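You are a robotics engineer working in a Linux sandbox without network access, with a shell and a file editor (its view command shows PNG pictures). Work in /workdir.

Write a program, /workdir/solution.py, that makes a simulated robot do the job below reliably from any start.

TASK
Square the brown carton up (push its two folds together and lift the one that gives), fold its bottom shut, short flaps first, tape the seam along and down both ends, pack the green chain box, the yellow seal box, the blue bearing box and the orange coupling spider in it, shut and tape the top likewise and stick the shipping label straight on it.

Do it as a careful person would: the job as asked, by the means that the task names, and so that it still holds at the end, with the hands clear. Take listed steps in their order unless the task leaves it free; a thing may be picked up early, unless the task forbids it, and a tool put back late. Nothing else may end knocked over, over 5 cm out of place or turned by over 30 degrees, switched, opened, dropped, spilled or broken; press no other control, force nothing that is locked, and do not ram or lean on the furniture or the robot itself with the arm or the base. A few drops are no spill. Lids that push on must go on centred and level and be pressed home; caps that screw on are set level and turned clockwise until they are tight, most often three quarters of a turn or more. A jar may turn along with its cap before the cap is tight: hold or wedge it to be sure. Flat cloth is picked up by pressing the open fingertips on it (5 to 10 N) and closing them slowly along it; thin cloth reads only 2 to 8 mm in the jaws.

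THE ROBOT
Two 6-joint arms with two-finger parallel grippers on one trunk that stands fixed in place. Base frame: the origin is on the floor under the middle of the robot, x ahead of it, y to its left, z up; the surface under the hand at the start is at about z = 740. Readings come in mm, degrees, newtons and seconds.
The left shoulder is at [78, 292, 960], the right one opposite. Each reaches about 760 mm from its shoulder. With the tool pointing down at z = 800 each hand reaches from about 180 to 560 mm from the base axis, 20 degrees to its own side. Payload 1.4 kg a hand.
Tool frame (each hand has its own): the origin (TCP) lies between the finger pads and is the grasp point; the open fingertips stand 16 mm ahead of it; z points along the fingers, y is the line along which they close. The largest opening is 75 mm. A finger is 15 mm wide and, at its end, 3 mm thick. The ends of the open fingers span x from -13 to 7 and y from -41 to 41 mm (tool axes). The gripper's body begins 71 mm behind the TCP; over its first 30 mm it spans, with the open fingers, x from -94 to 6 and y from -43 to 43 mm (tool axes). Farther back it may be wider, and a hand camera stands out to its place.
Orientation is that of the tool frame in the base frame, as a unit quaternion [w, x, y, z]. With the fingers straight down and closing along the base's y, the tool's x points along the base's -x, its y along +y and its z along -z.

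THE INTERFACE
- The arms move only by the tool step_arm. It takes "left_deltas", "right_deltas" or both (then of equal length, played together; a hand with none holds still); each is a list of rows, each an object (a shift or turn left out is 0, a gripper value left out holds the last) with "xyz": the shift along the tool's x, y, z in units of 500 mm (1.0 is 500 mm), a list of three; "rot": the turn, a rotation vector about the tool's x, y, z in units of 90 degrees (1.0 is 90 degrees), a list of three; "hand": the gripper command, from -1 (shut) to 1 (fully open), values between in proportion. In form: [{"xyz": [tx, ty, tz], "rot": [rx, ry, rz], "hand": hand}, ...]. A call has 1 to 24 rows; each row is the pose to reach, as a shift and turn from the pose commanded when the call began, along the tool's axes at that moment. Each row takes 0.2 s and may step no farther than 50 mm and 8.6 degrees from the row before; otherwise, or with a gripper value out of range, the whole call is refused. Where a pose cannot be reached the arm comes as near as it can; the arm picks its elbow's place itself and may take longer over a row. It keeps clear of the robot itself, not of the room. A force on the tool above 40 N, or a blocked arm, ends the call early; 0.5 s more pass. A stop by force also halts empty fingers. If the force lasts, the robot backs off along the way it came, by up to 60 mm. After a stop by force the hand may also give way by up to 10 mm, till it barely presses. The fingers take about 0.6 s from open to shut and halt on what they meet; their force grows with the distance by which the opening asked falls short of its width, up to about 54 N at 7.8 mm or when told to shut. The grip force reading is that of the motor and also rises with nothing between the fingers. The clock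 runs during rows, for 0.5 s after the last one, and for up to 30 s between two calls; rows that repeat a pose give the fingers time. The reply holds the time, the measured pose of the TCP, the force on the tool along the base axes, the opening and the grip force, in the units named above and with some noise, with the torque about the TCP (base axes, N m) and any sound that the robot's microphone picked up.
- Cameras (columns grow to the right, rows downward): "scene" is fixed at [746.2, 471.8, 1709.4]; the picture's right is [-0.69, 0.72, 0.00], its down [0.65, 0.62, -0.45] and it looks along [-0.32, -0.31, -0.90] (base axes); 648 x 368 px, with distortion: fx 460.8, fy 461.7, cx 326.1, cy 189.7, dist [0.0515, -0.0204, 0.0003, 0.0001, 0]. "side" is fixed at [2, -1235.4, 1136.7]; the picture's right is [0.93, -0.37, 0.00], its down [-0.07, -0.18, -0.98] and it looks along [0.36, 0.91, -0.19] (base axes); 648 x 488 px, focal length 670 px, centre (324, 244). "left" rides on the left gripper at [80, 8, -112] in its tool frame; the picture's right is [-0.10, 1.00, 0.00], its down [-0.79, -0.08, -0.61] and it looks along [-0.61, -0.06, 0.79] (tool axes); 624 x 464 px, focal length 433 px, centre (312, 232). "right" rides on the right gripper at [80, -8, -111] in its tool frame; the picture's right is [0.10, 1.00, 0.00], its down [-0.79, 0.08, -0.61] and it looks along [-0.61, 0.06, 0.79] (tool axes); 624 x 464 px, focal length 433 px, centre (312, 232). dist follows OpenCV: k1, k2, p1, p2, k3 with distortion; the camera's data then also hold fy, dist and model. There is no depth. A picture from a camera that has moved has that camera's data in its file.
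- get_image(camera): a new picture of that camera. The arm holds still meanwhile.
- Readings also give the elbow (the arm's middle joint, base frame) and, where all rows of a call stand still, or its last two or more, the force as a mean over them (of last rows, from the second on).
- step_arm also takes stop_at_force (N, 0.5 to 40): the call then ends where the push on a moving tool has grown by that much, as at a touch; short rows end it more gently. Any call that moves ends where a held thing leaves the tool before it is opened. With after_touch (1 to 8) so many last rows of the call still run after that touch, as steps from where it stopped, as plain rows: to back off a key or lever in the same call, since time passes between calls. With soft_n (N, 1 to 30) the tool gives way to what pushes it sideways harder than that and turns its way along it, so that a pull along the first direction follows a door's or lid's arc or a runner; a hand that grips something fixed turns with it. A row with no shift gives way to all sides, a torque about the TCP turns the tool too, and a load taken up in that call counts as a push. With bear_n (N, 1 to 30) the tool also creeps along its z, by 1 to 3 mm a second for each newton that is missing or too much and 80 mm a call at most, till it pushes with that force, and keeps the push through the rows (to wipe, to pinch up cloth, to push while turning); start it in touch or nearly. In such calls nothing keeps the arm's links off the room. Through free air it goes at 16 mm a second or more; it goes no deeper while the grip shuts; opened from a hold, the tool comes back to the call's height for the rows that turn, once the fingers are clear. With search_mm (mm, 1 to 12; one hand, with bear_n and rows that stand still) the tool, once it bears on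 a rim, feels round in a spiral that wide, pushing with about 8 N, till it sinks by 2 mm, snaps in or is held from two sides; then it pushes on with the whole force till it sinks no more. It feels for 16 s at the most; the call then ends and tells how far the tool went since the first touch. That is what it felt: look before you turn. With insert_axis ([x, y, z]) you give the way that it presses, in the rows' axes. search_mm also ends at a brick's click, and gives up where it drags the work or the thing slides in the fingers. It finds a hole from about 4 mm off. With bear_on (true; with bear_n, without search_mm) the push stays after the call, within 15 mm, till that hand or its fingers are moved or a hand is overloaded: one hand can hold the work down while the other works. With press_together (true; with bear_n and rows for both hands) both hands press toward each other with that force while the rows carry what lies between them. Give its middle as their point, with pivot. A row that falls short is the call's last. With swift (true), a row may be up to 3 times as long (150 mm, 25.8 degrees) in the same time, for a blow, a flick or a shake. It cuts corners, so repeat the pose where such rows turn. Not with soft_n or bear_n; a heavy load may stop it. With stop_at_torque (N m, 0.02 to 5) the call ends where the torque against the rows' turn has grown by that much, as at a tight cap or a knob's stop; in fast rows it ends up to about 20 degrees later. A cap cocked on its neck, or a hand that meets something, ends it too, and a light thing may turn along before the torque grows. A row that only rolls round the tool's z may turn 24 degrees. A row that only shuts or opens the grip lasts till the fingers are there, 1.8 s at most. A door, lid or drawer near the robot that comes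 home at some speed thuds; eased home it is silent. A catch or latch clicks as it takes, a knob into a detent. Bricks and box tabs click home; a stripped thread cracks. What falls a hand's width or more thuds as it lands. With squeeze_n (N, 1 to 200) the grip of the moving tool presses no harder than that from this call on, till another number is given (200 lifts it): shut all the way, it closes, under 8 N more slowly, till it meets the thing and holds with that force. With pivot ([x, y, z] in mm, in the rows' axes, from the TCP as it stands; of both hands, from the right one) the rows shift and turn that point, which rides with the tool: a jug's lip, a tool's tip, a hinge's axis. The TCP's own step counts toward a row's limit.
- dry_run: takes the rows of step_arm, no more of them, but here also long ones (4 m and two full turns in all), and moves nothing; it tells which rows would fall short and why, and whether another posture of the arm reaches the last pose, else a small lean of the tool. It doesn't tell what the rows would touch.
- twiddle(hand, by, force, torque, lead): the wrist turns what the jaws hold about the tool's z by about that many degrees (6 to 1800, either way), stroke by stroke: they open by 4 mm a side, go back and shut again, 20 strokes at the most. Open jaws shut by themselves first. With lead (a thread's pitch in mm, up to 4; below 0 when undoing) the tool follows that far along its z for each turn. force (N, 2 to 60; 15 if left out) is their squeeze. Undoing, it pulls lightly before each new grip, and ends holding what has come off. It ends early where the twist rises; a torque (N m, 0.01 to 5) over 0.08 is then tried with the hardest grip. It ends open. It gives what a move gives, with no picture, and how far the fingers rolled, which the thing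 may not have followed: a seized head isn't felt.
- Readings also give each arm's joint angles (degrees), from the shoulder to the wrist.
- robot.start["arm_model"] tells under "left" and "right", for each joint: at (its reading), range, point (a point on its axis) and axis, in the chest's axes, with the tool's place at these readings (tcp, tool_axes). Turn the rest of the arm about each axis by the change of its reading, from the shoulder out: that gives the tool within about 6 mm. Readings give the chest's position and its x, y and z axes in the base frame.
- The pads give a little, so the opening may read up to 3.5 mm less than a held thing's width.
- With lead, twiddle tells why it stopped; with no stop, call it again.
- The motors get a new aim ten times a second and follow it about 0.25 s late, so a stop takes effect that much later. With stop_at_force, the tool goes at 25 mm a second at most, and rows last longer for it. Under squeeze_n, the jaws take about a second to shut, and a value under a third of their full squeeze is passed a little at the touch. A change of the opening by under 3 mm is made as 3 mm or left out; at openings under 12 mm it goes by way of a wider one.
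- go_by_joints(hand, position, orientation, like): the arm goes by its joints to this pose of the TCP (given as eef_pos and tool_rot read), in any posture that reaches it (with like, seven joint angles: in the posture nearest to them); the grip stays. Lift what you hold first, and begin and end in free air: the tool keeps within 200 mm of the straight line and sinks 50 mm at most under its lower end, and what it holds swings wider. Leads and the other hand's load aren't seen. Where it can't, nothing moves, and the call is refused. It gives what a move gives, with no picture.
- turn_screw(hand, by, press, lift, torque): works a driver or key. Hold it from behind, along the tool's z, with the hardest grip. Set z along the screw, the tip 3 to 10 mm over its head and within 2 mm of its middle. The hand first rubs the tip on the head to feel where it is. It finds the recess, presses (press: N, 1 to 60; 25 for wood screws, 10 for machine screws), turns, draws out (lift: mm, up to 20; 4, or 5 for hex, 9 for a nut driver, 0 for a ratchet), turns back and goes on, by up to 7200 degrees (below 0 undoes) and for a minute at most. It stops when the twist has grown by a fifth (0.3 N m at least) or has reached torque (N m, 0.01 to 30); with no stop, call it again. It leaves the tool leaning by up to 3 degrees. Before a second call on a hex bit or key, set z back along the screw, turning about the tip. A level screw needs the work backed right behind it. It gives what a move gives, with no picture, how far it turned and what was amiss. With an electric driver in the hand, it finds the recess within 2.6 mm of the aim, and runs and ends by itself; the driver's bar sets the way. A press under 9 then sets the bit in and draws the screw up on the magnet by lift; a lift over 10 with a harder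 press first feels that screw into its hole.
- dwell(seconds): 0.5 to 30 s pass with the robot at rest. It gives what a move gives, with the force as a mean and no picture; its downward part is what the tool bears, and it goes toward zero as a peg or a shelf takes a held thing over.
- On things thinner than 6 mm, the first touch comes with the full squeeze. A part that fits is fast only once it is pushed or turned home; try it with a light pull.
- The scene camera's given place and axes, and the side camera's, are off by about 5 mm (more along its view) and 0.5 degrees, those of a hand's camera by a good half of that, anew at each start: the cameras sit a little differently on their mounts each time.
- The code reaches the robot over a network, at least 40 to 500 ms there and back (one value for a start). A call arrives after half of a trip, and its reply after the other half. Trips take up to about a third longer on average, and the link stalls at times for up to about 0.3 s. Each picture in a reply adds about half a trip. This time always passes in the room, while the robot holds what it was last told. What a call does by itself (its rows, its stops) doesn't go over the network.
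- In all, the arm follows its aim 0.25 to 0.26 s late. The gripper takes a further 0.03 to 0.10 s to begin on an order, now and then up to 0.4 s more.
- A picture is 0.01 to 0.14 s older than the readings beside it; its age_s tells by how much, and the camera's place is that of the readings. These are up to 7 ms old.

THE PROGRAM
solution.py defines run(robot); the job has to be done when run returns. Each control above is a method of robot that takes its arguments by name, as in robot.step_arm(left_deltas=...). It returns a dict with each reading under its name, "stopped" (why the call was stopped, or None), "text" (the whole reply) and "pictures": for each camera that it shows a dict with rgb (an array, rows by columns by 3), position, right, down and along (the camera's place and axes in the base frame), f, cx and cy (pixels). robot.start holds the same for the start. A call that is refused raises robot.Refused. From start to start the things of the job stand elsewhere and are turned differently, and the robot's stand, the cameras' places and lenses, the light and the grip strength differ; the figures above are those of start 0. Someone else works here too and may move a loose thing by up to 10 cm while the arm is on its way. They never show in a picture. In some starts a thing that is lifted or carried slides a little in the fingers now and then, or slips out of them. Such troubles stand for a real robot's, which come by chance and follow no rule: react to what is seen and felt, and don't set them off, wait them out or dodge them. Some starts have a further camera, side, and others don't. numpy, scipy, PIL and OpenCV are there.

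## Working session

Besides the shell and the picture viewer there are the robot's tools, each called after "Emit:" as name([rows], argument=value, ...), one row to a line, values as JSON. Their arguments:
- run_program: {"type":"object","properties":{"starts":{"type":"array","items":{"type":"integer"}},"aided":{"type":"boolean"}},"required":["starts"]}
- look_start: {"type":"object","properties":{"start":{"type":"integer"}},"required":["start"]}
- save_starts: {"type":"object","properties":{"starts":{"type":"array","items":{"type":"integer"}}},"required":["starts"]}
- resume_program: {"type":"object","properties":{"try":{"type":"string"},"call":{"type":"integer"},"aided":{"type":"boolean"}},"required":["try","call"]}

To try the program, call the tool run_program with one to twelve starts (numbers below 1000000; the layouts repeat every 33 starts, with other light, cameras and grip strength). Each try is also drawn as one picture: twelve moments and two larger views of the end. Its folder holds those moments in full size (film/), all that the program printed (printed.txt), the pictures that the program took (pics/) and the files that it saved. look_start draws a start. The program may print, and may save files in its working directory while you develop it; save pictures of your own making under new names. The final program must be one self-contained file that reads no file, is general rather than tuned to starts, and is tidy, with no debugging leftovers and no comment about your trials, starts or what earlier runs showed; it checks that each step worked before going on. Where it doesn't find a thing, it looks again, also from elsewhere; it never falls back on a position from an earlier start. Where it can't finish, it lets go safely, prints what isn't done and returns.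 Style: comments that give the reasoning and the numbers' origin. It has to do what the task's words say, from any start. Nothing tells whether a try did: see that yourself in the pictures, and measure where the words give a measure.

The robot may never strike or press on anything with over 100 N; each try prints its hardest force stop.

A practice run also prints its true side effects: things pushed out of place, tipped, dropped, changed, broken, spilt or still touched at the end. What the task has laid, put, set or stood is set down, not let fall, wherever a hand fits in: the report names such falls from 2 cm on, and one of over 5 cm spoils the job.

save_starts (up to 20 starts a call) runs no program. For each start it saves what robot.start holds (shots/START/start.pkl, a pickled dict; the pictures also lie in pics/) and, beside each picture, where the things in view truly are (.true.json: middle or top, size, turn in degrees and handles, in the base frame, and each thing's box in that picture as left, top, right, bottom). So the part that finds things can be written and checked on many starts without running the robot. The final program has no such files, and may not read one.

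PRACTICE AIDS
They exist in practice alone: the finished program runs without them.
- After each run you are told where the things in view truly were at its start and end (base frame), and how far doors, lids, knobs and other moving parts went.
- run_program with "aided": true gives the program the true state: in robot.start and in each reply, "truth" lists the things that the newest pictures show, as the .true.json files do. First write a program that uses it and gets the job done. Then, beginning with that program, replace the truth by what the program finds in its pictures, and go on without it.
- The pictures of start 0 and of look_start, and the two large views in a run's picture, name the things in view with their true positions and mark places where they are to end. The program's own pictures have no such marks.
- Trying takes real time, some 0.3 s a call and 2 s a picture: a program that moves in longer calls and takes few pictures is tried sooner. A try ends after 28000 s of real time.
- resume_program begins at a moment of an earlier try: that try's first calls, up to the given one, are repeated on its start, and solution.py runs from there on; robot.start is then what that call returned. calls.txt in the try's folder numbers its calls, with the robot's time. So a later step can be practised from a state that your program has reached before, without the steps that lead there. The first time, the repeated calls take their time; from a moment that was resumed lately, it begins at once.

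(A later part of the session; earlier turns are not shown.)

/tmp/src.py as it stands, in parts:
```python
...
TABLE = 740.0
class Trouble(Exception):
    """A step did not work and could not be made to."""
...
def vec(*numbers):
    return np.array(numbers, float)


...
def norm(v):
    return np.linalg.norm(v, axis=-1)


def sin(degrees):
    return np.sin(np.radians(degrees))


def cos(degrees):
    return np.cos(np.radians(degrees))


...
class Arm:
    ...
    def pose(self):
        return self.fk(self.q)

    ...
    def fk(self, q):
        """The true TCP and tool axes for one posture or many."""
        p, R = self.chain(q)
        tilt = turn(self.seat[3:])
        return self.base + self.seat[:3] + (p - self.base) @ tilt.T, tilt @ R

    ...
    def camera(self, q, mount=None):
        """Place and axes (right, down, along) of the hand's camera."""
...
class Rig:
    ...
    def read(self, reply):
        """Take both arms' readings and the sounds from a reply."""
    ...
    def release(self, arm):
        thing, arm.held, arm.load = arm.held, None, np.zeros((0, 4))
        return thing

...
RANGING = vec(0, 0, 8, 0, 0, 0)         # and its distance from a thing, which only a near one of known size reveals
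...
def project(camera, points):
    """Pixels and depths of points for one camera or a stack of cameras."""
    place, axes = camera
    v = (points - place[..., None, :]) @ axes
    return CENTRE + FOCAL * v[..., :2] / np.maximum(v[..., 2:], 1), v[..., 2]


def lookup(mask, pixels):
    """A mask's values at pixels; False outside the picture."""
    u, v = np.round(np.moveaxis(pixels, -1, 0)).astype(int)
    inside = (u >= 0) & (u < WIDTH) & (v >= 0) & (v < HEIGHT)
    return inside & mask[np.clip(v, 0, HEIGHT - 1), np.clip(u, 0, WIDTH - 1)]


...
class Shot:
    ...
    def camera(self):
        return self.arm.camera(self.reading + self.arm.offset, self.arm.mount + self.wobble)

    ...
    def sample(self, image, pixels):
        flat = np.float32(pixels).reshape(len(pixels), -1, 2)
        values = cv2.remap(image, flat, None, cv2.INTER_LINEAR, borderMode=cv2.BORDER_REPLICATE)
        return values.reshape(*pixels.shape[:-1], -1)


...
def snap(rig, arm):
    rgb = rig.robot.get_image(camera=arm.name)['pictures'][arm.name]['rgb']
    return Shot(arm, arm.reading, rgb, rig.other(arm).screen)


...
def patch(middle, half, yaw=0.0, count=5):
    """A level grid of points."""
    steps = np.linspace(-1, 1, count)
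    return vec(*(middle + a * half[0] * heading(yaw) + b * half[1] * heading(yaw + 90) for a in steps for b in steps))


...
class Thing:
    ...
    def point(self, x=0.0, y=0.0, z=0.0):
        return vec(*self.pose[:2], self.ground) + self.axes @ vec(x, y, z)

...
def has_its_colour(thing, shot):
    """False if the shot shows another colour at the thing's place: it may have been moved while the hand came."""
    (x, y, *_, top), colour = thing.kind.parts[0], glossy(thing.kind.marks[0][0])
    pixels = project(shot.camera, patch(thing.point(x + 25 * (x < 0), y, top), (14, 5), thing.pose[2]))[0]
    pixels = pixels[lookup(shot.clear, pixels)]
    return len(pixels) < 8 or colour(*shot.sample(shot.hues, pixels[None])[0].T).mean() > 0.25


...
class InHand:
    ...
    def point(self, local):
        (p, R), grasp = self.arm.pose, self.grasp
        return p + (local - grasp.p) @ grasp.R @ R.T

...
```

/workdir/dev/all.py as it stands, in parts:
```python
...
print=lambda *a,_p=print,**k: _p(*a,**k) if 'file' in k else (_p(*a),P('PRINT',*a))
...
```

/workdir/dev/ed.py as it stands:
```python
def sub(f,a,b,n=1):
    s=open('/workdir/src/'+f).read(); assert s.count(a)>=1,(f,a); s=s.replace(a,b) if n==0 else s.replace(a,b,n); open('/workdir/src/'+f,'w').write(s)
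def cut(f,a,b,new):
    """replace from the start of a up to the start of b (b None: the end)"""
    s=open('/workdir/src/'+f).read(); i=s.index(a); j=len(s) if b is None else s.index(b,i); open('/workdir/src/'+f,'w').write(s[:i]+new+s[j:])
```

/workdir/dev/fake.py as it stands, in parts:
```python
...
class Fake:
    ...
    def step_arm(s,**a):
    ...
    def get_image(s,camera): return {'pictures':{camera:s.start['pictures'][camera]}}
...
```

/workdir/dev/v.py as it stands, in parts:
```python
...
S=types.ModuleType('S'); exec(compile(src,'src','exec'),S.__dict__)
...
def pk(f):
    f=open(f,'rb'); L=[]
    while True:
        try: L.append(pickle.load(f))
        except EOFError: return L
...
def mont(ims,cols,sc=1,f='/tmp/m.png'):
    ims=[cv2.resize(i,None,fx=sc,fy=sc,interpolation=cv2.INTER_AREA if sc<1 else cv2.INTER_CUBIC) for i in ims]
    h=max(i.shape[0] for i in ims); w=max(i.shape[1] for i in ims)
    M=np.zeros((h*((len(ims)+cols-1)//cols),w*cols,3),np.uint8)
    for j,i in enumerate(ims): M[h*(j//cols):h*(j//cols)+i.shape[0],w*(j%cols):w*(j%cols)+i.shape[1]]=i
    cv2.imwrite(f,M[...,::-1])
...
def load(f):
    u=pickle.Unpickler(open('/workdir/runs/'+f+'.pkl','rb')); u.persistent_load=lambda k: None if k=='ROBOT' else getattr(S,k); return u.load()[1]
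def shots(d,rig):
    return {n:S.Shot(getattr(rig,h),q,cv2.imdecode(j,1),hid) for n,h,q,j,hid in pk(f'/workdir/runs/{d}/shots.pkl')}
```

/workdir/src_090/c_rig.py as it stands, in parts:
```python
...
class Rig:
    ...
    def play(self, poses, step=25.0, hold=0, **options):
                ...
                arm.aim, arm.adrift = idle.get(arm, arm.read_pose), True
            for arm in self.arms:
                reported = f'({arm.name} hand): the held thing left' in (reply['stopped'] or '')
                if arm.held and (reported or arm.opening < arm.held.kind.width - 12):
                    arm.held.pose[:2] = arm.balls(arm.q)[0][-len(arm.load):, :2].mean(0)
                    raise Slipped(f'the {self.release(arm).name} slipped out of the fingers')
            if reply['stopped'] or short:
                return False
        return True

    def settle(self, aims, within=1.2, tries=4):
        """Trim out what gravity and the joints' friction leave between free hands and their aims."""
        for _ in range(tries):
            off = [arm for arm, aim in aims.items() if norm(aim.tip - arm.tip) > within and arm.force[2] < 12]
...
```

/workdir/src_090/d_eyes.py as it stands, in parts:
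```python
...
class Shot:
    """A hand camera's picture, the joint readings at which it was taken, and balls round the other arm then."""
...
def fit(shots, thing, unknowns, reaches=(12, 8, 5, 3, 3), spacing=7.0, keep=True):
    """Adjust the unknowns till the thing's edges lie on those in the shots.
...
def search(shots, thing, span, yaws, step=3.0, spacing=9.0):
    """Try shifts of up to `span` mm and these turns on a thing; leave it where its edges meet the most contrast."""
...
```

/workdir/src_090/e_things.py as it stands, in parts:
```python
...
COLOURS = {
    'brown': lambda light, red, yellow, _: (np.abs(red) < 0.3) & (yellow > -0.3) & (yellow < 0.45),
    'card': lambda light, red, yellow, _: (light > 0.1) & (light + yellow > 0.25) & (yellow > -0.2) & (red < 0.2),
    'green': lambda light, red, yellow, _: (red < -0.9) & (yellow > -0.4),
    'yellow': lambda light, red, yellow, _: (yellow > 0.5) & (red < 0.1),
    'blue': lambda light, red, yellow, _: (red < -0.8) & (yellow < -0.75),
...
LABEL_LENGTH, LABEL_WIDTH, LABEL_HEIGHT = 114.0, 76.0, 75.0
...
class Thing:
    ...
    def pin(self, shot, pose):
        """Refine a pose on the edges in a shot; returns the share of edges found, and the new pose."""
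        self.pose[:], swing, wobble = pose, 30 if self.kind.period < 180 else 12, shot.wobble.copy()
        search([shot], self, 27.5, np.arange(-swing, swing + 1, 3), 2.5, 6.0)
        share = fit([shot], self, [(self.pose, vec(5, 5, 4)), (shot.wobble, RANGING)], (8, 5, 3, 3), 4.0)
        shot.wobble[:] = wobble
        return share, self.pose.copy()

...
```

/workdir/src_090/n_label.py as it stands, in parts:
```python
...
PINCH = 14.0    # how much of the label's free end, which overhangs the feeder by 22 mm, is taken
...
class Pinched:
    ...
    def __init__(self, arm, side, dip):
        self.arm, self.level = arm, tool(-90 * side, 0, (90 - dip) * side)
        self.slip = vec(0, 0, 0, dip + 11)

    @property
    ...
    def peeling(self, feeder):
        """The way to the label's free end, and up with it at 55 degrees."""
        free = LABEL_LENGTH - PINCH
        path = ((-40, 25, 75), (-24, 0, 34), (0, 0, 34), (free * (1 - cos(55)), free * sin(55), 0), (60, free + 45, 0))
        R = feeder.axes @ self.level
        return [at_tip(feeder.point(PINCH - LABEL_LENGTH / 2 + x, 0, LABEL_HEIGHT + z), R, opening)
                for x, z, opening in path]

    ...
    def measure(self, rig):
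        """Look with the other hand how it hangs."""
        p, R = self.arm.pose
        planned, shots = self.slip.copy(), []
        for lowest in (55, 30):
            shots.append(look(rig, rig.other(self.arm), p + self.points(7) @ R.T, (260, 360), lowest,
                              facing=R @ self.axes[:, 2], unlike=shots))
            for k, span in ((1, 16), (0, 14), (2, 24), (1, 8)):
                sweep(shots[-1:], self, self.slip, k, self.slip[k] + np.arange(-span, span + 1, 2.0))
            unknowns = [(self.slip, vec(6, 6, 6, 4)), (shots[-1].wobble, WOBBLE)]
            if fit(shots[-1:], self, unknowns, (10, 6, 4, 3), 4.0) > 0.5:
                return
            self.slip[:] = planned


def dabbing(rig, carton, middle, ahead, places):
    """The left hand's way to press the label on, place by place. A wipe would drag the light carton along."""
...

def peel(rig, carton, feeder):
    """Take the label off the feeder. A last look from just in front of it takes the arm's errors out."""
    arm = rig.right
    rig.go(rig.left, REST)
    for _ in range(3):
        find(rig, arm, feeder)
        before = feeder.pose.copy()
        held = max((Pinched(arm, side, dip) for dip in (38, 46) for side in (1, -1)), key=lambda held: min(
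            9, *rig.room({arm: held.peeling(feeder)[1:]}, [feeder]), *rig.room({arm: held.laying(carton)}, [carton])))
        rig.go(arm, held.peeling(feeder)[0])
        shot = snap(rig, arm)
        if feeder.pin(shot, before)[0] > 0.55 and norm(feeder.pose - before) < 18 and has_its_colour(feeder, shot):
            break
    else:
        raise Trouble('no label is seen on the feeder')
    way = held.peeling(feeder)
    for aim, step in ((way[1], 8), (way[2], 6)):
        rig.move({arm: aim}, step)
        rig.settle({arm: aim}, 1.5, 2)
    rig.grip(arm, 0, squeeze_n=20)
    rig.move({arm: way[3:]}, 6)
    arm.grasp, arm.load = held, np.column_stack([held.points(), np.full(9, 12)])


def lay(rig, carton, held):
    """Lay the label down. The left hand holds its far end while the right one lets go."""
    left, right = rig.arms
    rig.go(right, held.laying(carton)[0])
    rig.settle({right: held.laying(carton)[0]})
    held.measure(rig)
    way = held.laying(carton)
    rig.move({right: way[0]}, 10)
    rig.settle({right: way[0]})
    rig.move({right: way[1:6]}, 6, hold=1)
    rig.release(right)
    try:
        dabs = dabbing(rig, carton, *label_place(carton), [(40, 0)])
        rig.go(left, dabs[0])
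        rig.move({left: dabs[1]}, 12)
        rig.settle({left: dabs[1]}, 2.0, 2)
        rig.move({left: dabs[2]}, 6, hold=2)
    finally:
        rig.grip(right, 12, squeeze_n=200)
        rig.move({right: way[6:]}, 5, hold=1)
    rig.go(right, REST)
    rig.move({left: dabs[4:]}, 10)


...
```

```bash
cd /workdir; for d in runs/092_*; do echo "$(basename $d) $(grep 'MARK k17' $d/log.txt | cut -d' ' -f3) $(grep 'peel grip' $d/log.txt | cut -c13-) $(grep pinched $d/log.txt | cut -d'(' -f1| cut -c15-) $(grep DONE $d/log.txt)"; done | tr -s ' '; cd dev; cat > /tmp/t3.py <<'E'
import sys,re; sys.path.insert(0,'/workdir/dev')
from v import *
ims=[]
for d in ('122','119','124','125'):
    log=open(f'/workdir/runs/092_start{d}/log.txt').read(); ns=[int(x) for x in re.findall(r'peel \w+ (\d+)',log)]
    ims+=[cv2.imdecode(j,1) for n,h,q,j,hid in pk(f'/workdir/runs/092_start{d}/shots.pkl') if n in ns]
mont(ims,4,0.5)
E
OMP_NUM_THREADS=1 python3 /tmp/t3.py
```

```text
092_start119 722 736 [22.7 0.1 13. ] g0.5 [-11. 7.2 15. ] [ 483.3 -444.8 -23.6] ([487, -446, 828], -114.0) None 0.79 [-1.9 -0.5 0.7 54.4] DONE [] [379 75 792] bbf=90 btf=90 fbf=90 ftf=90 lbf=90 ltf=92 lw=87 rbf=90 rtf=94
092_start122 664 678 [19.3 -0.7 10.7] g0.2 [-2.9 -2. 5.9] [ 546.6 -466.1 16.9] ([552, -462, 826], -73.0) None 0.74 [ 3.7 -5.9 0.1 47.5] DONE [] [381 79 792] bbf=90 btf=90 fbf=90 ftf=90 lbf=90 ltf=90 lw=87 rbf=90 rtf=90
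092_start124 661 673 [20.9 -0.7 12.6] g0.2 [-3.8 -4. 7.3] [ 515.1 -369.7 17. ] ([519, -369, 826], -73.0) None 0.77 [-1.4 -2.8 -0.3 47.4] DONE [] [379 77 792] bbf=90 btf=90 fbf=90 ftf=90 lbf=90 ltf=90 lw=88 rbf=90 rtf=90
092_start125 682 695 [12.8 0.7 -0.5] g6.8 [-10.4 -1.4 9.7] [ 552.8 -466.1 -5.6] ([561, -468, 818], -97.0) None 0.91 [ 4.7 -1.5 -2.2 54.8] DONE [] [381 75 792] bbf=90 btf=90 fbf=90 ftf=90 lbf=90 ltf=90 lw=87 rbf=90 rtf=90
092_start126 790 804 [22.1 -1.2 11.8] g0.4 [-11.2 8.3 12. ] [ 430.3 -485. -25.2] ([431, -485, 826], -115.0) None 0.86 [-3.1 -3.3 0.2 48.3] DONE [] [375 80 792] bbf=90 btf=90 fbf=90 ftf=90 lbf=90 ltf=90 lw=87 rbf=90 rtf=90
092_start127 765 778 [22. -2.2 12. ] g0.3 [-2.2 1.7 2.9] [ 550.5 -416.4 0.8] ([555, -421, 826], -89.0) None 0.76 [-1.1 -3. 0.8 47.8] DONE [] [381 77 792] bbf=90 btf=90 fbf=90 ftf=90 lbf=90 ltf=90 lw=87 rbf=90 rtf=90
092_start128 663 676 [20.3 -1.9 10.6] g0.4 [-6.9 1.3 8.5] [ 596.9 -323.2 0.1] ([605, -320, 826], -89.0) None 0.83 [-2. -2.5 0.8 48.7] DONE [] [396 79 792] bbf=90 btf=90 fbf=90 ftf=90 lbf=90 ltf=90 lw=87 rbf=90 rtf=90
092_start129 678 692 [21.4 -3.2 12.2] g0.3 [-2.4 0.2 4. ] [ 557.5 -464.2 0.7] ([556, -473, 826], -89.0) None 0.83 [-2.8 -0.8 1.1 48.2] DONE [] [374 71 792] bbf=90 btf=90 fbf=90 ftf=90 lbf=90 ltf=92 lw=87 rbf=90 rtf=92
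092_start130 694 707 [19.5 -1.8 11.2] g0.2 [-7.6 6.2 8.7] [ 457.7 -441.8 -36.6] ([469, -442, 826], -127.0) None 0.81 [-0.3 -3.8 0.5 48.4] DONE [] [390 82 792] bbf=90 btf=90 fbf=90 ftf=90 lbf=90 ltf=90 lw=88 rbf=90 rtf=90
092_start131 684 696 [18.1 -0.8 11.2] g0.2 [-8.3 -3.1 10.1] [ 378.9 -478.6 7.2] ([388, -477, 826], -83.0) None 0.68 [ 5.1 -0.6 -0.3 46.8] DONE [] [380 78 792] bbf=90 btf=90 fbf=90 ftf=90 lbf=90 ltf=91 lw=87 rbf=90 rtf=91
092_start132 665 679 [19.9 -0.3 9. ] g0.4 [-3.9 0.4 5.5] [ 549.6 -447.6 -6.8] ([560, -435, 826], -97.0) None 0.83 [-5.7 6.1 -0.1 48.5] DONE [] [389 82 792] bbf=90 btf=90 fbf=90 ftf=90 lbf=90 ltf=90 lw=88 rbf=90 rtf=90
```

View /tmp/m.png

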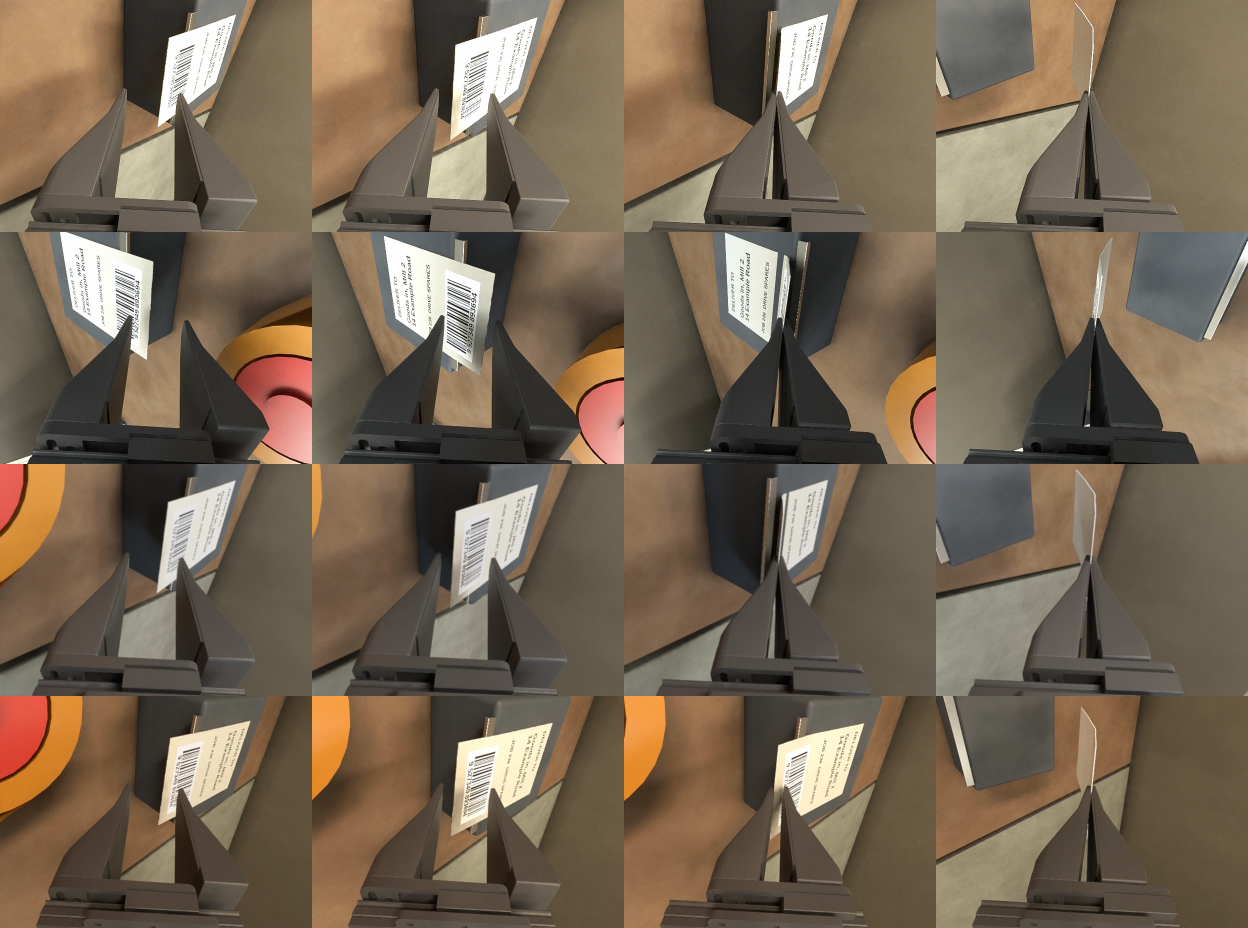

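```bash
cd /workdir
k=$(ls runs/091_start122/pics | grep png | grep -v '^000' | sort -n | grep -n '^770_' | cut -d: -f1); n=$(grep get_image runs/091_start122/calls.txt | sed -n ${k}p | cut -d' ' -f1); sed -n "${n},$((n+11))p" runs/091_start122/calls.txt | tr '\n' ';'; echo; grep peel runs/092_start122/trace.txt | cut -d' ' -f1-3 | tr '\n' ';'
```

```text
708 1635.7 s get_image;709 1637.7 s step_arm;710 1638.9 s step_arm;711 1640.6 s step_arm;712 1641.9 s step_arm;713 1645.4 s step_arm;714 1651.1 s step_arm;715 1652.6 s step_arm;716 1658.3 s step_arm;717 1663.2 s step_arm;718 1663.5 s get_image;719 1666.0 s step_arm;
665 1536 main/attempt/stick_label/peel/go;666 1539 main/attempt/stick_label/peel/find/look/go;668 1543 main/attempt/stick_label/peel/go;670 1546 main/attempt/stick_label/peel/move;671 1547 main/attempt/stick_label/peel/settle/move;672 1548 main/attempt/stick_label/peel/settle/move;674 1550 main/attempt/stick_label/peel/move;675 1552 main/attempt/stick_label/peel/settle/move;677 1556 main/attempt/stick_label/peel/grip;679 1562 main/attempt/stick_label/peel/move;680 1563 main/attempt/stick_label/peel/move;
```

```bash
cd /workdir; cat > solution.py <<'E'
import numpy as np
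from scipy.spatial.transform import Rotation
def run(robot):
    r=robot.start; p0=np.array(r['right_eef_pos']); w,x,y,z=r['right_tool_rot']; R=Rotation.from_quat([x,y,z,w]).as_matrix()
    A=Rotation.from_euler('z',17,degrees=True).as_matrix()
    def show(n,r): print(n,np.round((np.array(r['right_eef_pos'])-p0)@A,1),r['right_grip_width'],r['right_force'],r['stopped'] if 'stopped' in r else ''); robot.get_image(camera='right')
    print(p0,np.round(R[:,2]@A,2)); show('start',r)
    show('grip',robot.step_arm(right_deltas=[{'hand':-1}]*4,squeeze_n=20))
    d=A@np.array([.46,0,.89])*6@R/500
    for k in range(2): show('lift',robot.step_arm(right_deltas=[{'xyz':(d*i).tolist(),'hand':-1} for i in range(1,3+6*k)]))
E
```

```text
(no output)
```

Emit:
resume_program(try="091_start122", call=712)

```text
start 122: the program ran to its end; ended at 1652 s after 7 calls; force stops 0; side effects: none; picture: runs/093_start122/film.png
truly, at the start (base frame, mm): brown carton middle [346.0, 75.0, 742.0], turned -87.0 degrees; green chain box middle [442.0, 482.0, 752.0], turned 159.0 degrees; brown carton inside top [301.0, 72.0, 818.0], turned -87.0 degrees; yellow seal box middle [414.0, 312.0, 755.0], turned 7.0 degrees; blue bearing box middle [589.0, 173.0, 750.0], turned -46.0 degrees; orange coupling spider middle [380.0, 231.0, 749.0], turned -106.0 degrees; shipping label middle [550.0, -463.0, 815.0], turned -73.0 degrees; brown carton back bottom flap middle [266.0, -80.0, 751.0], turned to 0.0 degrees (shut 90.0, open 0.0); brown carton back wall middle [355.0, -75.0, 751.0], turned to 178.0 degrees (shut 90.0, open 0.0); brown carton right bottom flap middle [272.0, -110.0, 744.0], turned to -0.0 degrees (shut 90.0, open 0.0); brown carton front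 bottom flap middle [257.0, 70.0, 742.0], turned to 0.0 degrees (shut 90.0, open 0.0); brown carton left bottom flap middle [259.0, 100.0, 748.0], turned to 0.0 degrees (shut 90.0, open 0.0); brown carton right wall middle [356.0, -105.0, 744.0], turned to 2.0 degrees (shut 90.0, open 0.0); brown carton left wall middle [344.0, 105.0, 748.0], turned to 2.0 degrees (shut 90.0, open 0.0); brown carton back top flap middle [443.0, -70.0, 751.0], turned to 0.0 degrees (shut 90.0, open 0.0); brown carton right top flap middle [441.0, -100.0, 744.0], turned to -0.0 degrees (shut 90.0, open 0.0)
truly, at the end (base frame, mm): brown carton middle [379.0, 79.0, 792.0], turned 37.0 degrees; green chain box middle [443.0, -20.0, 759.0], turned -143.0 degrees; brown carton inside top [425.0, 18.0, 748.0], turned 37.0 degrees; yellow seal box middle [410.0, 31.0, 762.0], turned -146.0 degrees; blue bearing box middle [416.0, 32.0, 787.0], turned -54.0 degrees; orange coupling spider middle [417.0, 34.0, 806.0], turned 158.0 degrees; shipping label middle [550.0, -463.0, 815.0], turned -73.0 degrees; label feeder middle [575.0, -455.0, 777.0], turned -73.0 degrees; red tape gun middle [417.0, -363.0, 769.0], turned 50.0 degrees; brown carton back wall middle [476.0, -40.0, 792.0], turned to 92.6 degrees (shut 90.0, open 0.0)
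truly, parts that move: brown carton back bottom flap turns from 90 (shut) to 0 (open) degrees: 0 at the start, 0 to 90.4 on the way, 90 at the end; brown carton back wall turns from 90 (shut) to 0 (open) degrees: 178 at the start, 45 to 178 on the way, 92.6 at the end; brown carton right bottom flap turns from 90 (shut) to 0 (open) degrees: -0 at the start, -0 to 163.2 on the way, 89.7 at the end; brown carton front bottom flap turns from 90 (shut) to 0 (open) degrees: 0 at the start, 0 to 90.4 on the way, 90 at the end; brown carton left bottom flap turns from 90 (shut) to 0 (open) degrees: 0 at the start, 0 to 163.2 on the way, 89.7 at the end; brown carton right wall turns from 90 (shut) to 0 (open) degrees: 2 at the start, 2 to 135 on the way, 87.4 at the end; brown carton left wall turns from 90 (shut) to 0 (open) degrees: 2 at the start, 2 to 135 on the way, 87.4 at the end; brown carton back top flap turns from 90 (shut) to 0 (open) degrees: 0 at the start, -1.4 to 90.3 on the way, 90.2 at the end
[ 486.7 -481.2  832.8] [ 0.8   0.01 -0.6 ]
start [0. 0. 0.] 34.4 [-0.6, 1.1, -0.4] None
grip [ 0.3 -1.  -0.6] 0.0 [1.4, -0.2, 0.2] None
lift [ 5.8 -0.1  8. ] 0.0 [0.2, 0.0, -1.1] None
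lift [28.9 -1.4 49.8] 0.0 [-0.9, 1.3, -0.5] None
```

```bash
cd /workdir; cp solution_090.py solution.py; ls runs/093_start122/pics | grep png | tail -8 | tr '\n' ' '; cd dev; cat > /tmp/t4.py <<'E'
import sys,re; sys.path.insert(0,'/workdir/dev')
from v import *
F=sorted(glob.glob('/workdir/runs/093_start122/pics/*right.png'))[-4:]
ims=[cv2.imread(f)[...,::-1][20:320,170:500] for f in F]
ims+=[cv2.imdecode(j,1)[20:320,170:500] for n,h,q,j,hid in pk(f'/workdir/runs/092_start122/shots.pkl') if n in (676,678,669)]
ims.append(cv2.imread('/workdir/runs/091_start122/pics/770_right.png')[...,::-1][20:320,170:500])
mont(ims,4,0.9)
E
OMP_NUM_THREADS=1 python3 /tmp/t4.py
```

```text
776_right.png 779_right.png 781_right.png 783_right.png 
```

View /tmp/m.png

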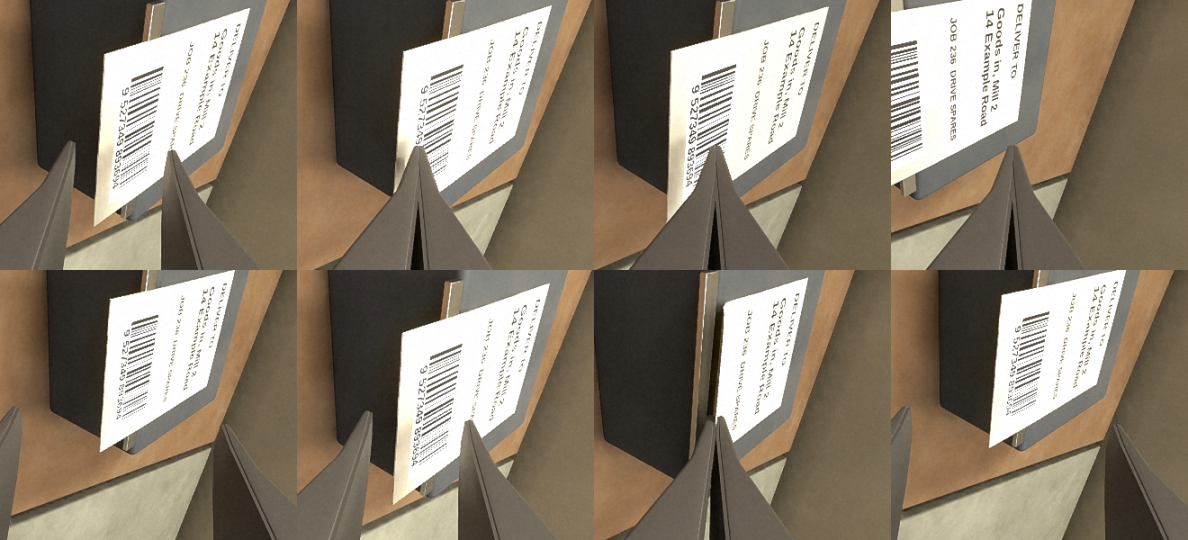

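```bash
cd /workdir; grep -n 'def camera' -A6 src/d_eyes.py; cd dev; cat > tpeel.py <<'E'
# true fingertip place in the label's frame (from its free end), by PnP on the label's edges; near look / settle 1 / settle 2
import sys,re; sys.path.insert(0,'/workdir/dev')
from v import *
def tipin(rig,s,rot):
    fd=rig.feeder; s.wobble[:]=0; c0,A0=s.camera; p,R=rig.right.fk(s.reading+rig.right.offset); tip=p+R@S.FINGERTIP
    keep=fd.pose.copy(); S.search([s],fd,20,[0],2.5,6.0); s.wobble[:2]=(keep-fd.pose)[:2]; fd.pose[:]=keep
    sh=S.fit([s],fd,[(s.wobble,S.vec(10,10,10,rot,rot,2))],(16,12,8,5,3,3,2),3.0); c,A=s.camera
    o=fd.point(-57,0,75); t=(c+A@A0.T@(tip-c0)-o)@fd.axes; return t,t-(tip-o)@fd.axes,sh
for d in sorted(glob.glob('/workdir/runs/092_*')):
    d=d.split('/')[-1]; log=open(f'/workdir/runs/{d}/log.txt').read(); ns=[int(x) for x in re.findall(r'peel settle (\d+)',log)]
    rig=load(d+'/k18'); A=[(n,S.Shot(rig.right,q,cv2.imdecode(j,1),hid)) for n,h,q,j,hid in pk(f'/workdir/runs/{d}/shots.pkl') if ns[0]-6<n<=ns[1]][-3:]
    r=[tipin(rig,s,1.5) for n,s in A]
    print(d[-3:],'err',*[f'{e} {sh:.2f}' for t,e,sh in r],'tip',r[-1][0])
    if d[-3:]=='122':
        s=A[-1][1]; f=S.Shot(rig.right,s.reading,np.ascontiguousarray(cv2.imread('/workdir/runs/093_start122/pics/776_right.png')[...,::-1]),s.hiding); print('  FAILED',tipin(rig,f,1.5))
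E
OMP_NUM_THREADS=1 python3 tpeel.py | tr -s ' '
```

```text
59:    def camera(self):
60-        return self.arm.camera(self.reading + self.arm.offset, self.arm.mount + self.wobble)
61-
62-    @property
63-    def hues(self):
64-        """Tones against the bench top's, which takes the camera's colour cast out, and the glare: how much lighter
65-        a place is than its wider surroundings."""
119 err [-5.3 -1.3 9.8] 0.76 [-5.5 -2.6 8.3] 0.76 [-4.8 -2.8 7.2] 0.71 tip [ 9.3 -2.9 7.2]
122 err [-11.8 4. 11.4] 0.78 [-6.7 3. -5.3] 0.54 [-13.1 3.3 9.8] 0.72 tip [0.6 3.9 9.4]
 FAILED (array([-5.8, 7.3, -2.5]), array([-19.5, 6.7, -2.1]), np.float64(0.2932692307692308))
124 err [-8.7 2.8 8.8] 0.80 [-9.3 3.2 7. ] 0.77 [-8.8 3.5 7.1] 0.63 tip [5.8 3.5 7.2]
125 err [-8.4 2.1 10.7] 0.82 [-9.2 5. 10.1] 0.62 [-8.5 4.1 8.7] 0.55 tip [5.6 3.9 7.4]
126 err [-1.4 -7.8 9.1] 0.80 [-2. -2.1 7.6] 0.81 [-2. -3.5 6. ] 0.67 tip [12.1 -3.1 4.7]
127 err [ -4.8 -10. -5.2] 0.42 [-2.9 2.5 -3.7] 0.75 [-4.3 -9.5 7.1] 0.68 tip [ 9.8 -9.1 5.8]
128 err [-2.8 -0.7 9.1] 0.84 [ 1.7 -6.7 -8.1] 0.38 [-1.6 -9.6 -2.7] 0.51 tip [ 12.5 -10. -2. ]
129 err [-2.5 0.4 8.6] 0.82 [-2. 3.1 -4. ] 0.74 [-1.6 -8.7 -3.5] 0.53 tip [11.5 -9.5 -5.1]
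130 err [-3.4 -7.2 9.6] 0.89 [-4.4 -4.8 8.4] 0.86 [-3.4 -9.3 8.1] 0.62 tip [10.2 -9.6 7.6]
131 err [-11.4 0.8 10. ] 0.82 [ 7.4 -4.5 -9.2] 0.57 [ 8.6 -4.3 -13.4] 0.51 tip [ 21.6 -4.6 -13.4]
132 err [-1.1 6. 6.7] 0.85 [ 5.6 -1.5 -6.9] 0.40 [ 0.8 0.1 -3.8] 0.36 tip [15.8 0. -3.5]
```

```bash
cd /workdir; grep -n 'ground' src/e_things.py | cut -c1-140; cd dev; python3 - <<'E'
from ed import *
f='n_label.py'
sub(f,'''        """The way to the label's free end, and up with it at 55 degrees."""
        free = LABEL_LENGTH - PINCH
        path = ((-40, 25, 75), (-24, 0, 34), (0, 0, 34), (free * (1 - cos(55)), free * sin(55), 0), (60, free + 45, 0))
''','''        """The way to the label's free end, and up with it at 55 degrees. The fingers bend that end up as they
        shut, so they meet 8 mm above it."""
        free = LABEL_LENGTH - PINCH
        path = ((-40, 25, 75), (-26, 8, 34), (-2, 8, 34), (free * (1 - cos(55)) - 2, free * sin(55) + 8, 0),
                (58, free + 53, 0))
''')
sub(f,'''        self.slip = vec(0, 0, 0, dip + 11)
''','''        self.slip, self.off_the_feeder = vec(0, 0, 0, dip + 11), False
''')
sub(f,'''"""Look with the other hand how it hangs."""''','''"""Look with the other hand how it hangs. False if it is not made out."""''')
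sub(f,'''> 0.5:
                return
            self.slip[:] = planned
''','''> 0.5:
                return True
            self.slip[:] = planned
        return False
''')
sub(f,'''def peel(rig, carton, feeder):''','''def front_view(feeder, shot):
    """Fit the feeder to a picture from just in front of it, in height too: that far out, the hand is up to 12 mm
    higher than reckoned. False if it is not there."""
    before, reckoned, fits = feeder.pose.copy(), shot.camera[0], []
    for feeder.ground in TABLE - vec(0, 6, 12):
        search([shot], feeder, 27.5, range(-12, 13, 3), 2.5, 6.0)
        share = fit([shot], feeder, [(feeder.pose, vec(5, 5, 4)), (shot.wobble, 2 * RANGING)], (12, 8, 5, 3, 3), 3.0)
        off = shot.camera[0] - reckoned
        fits.append((share, feeder.ground - off[2], feeder.pose - off * (1, 1, 0)))
        feeder.pose[:], shot.wobble[:] = before, 0
    share, feeder.ground, feeder.pose[:] = max(fits, key=lambda found: found[0])
    if share > 0.55 and norm(feeder.pose - before) < 25 and bears_label(feeder, shot):
        return True
    feeder.ground = TABLE
    return False


def bears_label(feeder, shot):
    """Whether the shot shows the feeder's grey top to be white."""
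    pixels = project(shot.camera, patch(feeder.point(10, 0, LABEL_HEIGHT), (30, 32), feeder.pose[2], 9))[0]
    pixels = pixels[lookup(shot.clear, pixels)]
    return len(pixels) > 8 and COLOURS['white'](*shot.sample(shot.hues, pixels[None])[0].T).mean() > 0.35


def peel(rig, carton, feeder):''')
sub(f,'''        before = feeder.pose.copy()
        held = max''','''        held = max''')
sub(f,'''        shot = snap(rig, arm)
        if feeder.pin(shot, before)[0] > 0.55 and norm(feeder.pose - before) < 18 and has_its_colour(feeder, shot):
''','''        if front_view(feeder, snap(rig, arm)):
''')
sub(f,'''    arm.grasp, arm.load = held, np''','''    held.off_the_feeder = not bears_label(feeder, snap(rig, arm))
    arm.grasp, arm.load = held, np''')
sub(f,'''    held.measure(rig)
''','''    if not held.measure(rig) and not held.off_the_feeder:
        rig.release(right)
        raise Trouble('the label stayed on the feeder')
''')
E
cat > tfront.py <<'E'
# front_view on the stored near looks: new fit against the old one, and the grip depth measured later
import sys,re; sys.path.insert(0,'/workdir/dev')
from v import *
SH=[]; _f=S.fit
def ff(*a,**k): SH.append(_f(*a,**k)); return SH[-1]
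S.fit=ff
def white(fd,s):
    px=S.project(s.camera,S.patch(fd.point(10,0,75),(30,32),fd.pose[2],9))[0]; px=px[S.lookup(s.clear,px)]
    return '%d:%.2f'%(len(px),S.COLOURS['white'](*s.sample(s.hues,px[None])[0].T).mean())
for d in sorted(sum((glob.glob(f'/workdir/runs/{r}_*') for r in sys.argv[1:]),[])):
    d=d.split('/')[-1]; log=open(f'/workdir/runs/{d}/log.txt').read()
    if 'MARK k18' not in log: continue
    n0=[int(l.split()[0]) for l in open(f'/workdir/runs/{d}/trace.txt') if l.split()[2].endswith('peel/go')][-1]+1
    n1=[int(x) for x in re.findall(r'peel move (\d+)',log)]
    rig=load(d+'/k18'); A=[S.Shot(rig.right,q,cv2.imdecode(j,1),hid) for n,h,q,j,hid in pk(f'/workdir/runs/{d}/shots.pkl') if n in [n0]+n1]
    fd=rig.feeder; o=fd.point(-57,0,75); y=fd.pose[2]; SH.clear(); r=S.front_view(fd,A[0]); e=(o-fd.point(-57,0,75))@fd.axes
    sl=re.search(r'pinched \d+ \w+ \S+ \[\s*(\S+)\s+(\S+)',log)
    print(d[9:],r,np.round(np.array(SH)*100).astype(int),np.round(e).astype(int),'short %.0f'%(-e[0]*.79+e[2]*.62),'slip',sl[1],sl[2],*[white(fd,s) for s in A])
E
OMP_NUM_THREADS=1 python3 tfront.py 092 088 | tr -s ' '
```

```text
160:    """A loose thing at pose (x, y, yaw) on a level `ground`; `home` is the pose from which it was first taken."""
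162:    def __init__(self, name, ground=TABLE):
163:        self.name, self.ground, self.pose, self.home = name, ground, vec(0, 0, 0), None
174:        return vec(*self.pose[:2], self.ground) + self.axes @ vec(x, y, z)
194:            marks = [(plan.share(shots, self.ground + height, test(colour)), outline)
204 True [82 79 61] [-4 1 2] short 5 slip -2.2 0.6 81:1.00
206 True [80 78 66] [ 1 0 -1] short -1 slip -6.1 1.9 81:1.00
209 True [80 80 67] [-3 2 3] short 4 slip 6.6 0.2 79:1.00
213 True [80 79 62] [-2 0 2] short 3 slip 4.9 -1.4 81:1.00
220 True [79 76 67] [-1 0 1] short 2 slip -4.6 2.1 81:1.00
222 True [82 82 62] [-7 4 3] short 8 slip -1.3 -2.6 81:1.00
233 True [83 83 83] [-11 0 8] short 14 slip 7.9 -0. 81:1.00
242 True [82 82 65] [-3 0 2] short 4 slip -6.5 -2.1 81:1.00
246 True [80 80 60] [-9 4 4] short 10 slip -1.6 1.3 81:1.00
258 True [82 82 83] [-11 -6 4] short 11 slip 10. 2.3 81:1.00
266 True [81 81 81] [-12 -1 7] short 14 slip 4.2 3.5 81:1.00
70 True [80 80 80] [-12 -1 7] short 14 slip 2.7 2. 81:1.00
119 True [76 77 67] [-7 -2 3] short 7 slip -1.9 -0.5 80:1.00 81:0.00
122 True [78 79 56] [-12 5 6] short 13 slip 3.7 -5.9 81:1.00 78:0.00
124 True [78 78 50] [-9 6 3] short 9 slip -1.4 -2.8 81:1.00 79:0.00
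125 True [69 72 60] [-9 5 5] short 10 slip 4.7 -1.5 81:1.00 81:0.00
126 True [83 83 53] [-2 0 2] short 3 slip -3.1 -3.3 81:1.00 81:0.00
127 True [80 79 64] [-5 0 4] short 6 slip -1.1 -3. 81:1.00 80:0.00
128 True [82 82 76] [-2 0 2] short 3 slip -2. -2.5 81:1.00 80:0.00
129 True [84 84 59] [-3 1 2] short 3 slip -2.8 -0.8 81:1.00 79:0.00
130 True [82 81 62] [-3 0 2] short 4 slip -0.3 -3.8 80:0.97 80:0.00
131 True [67 79 79] [-12 5 6] short 13 slip 5.1 -0.6 81:1.00 81:0.00
132 True [78 59 81] [-13 -2 14] short 19 slip -5.7 6.1 81:1.00 71:0.00
```

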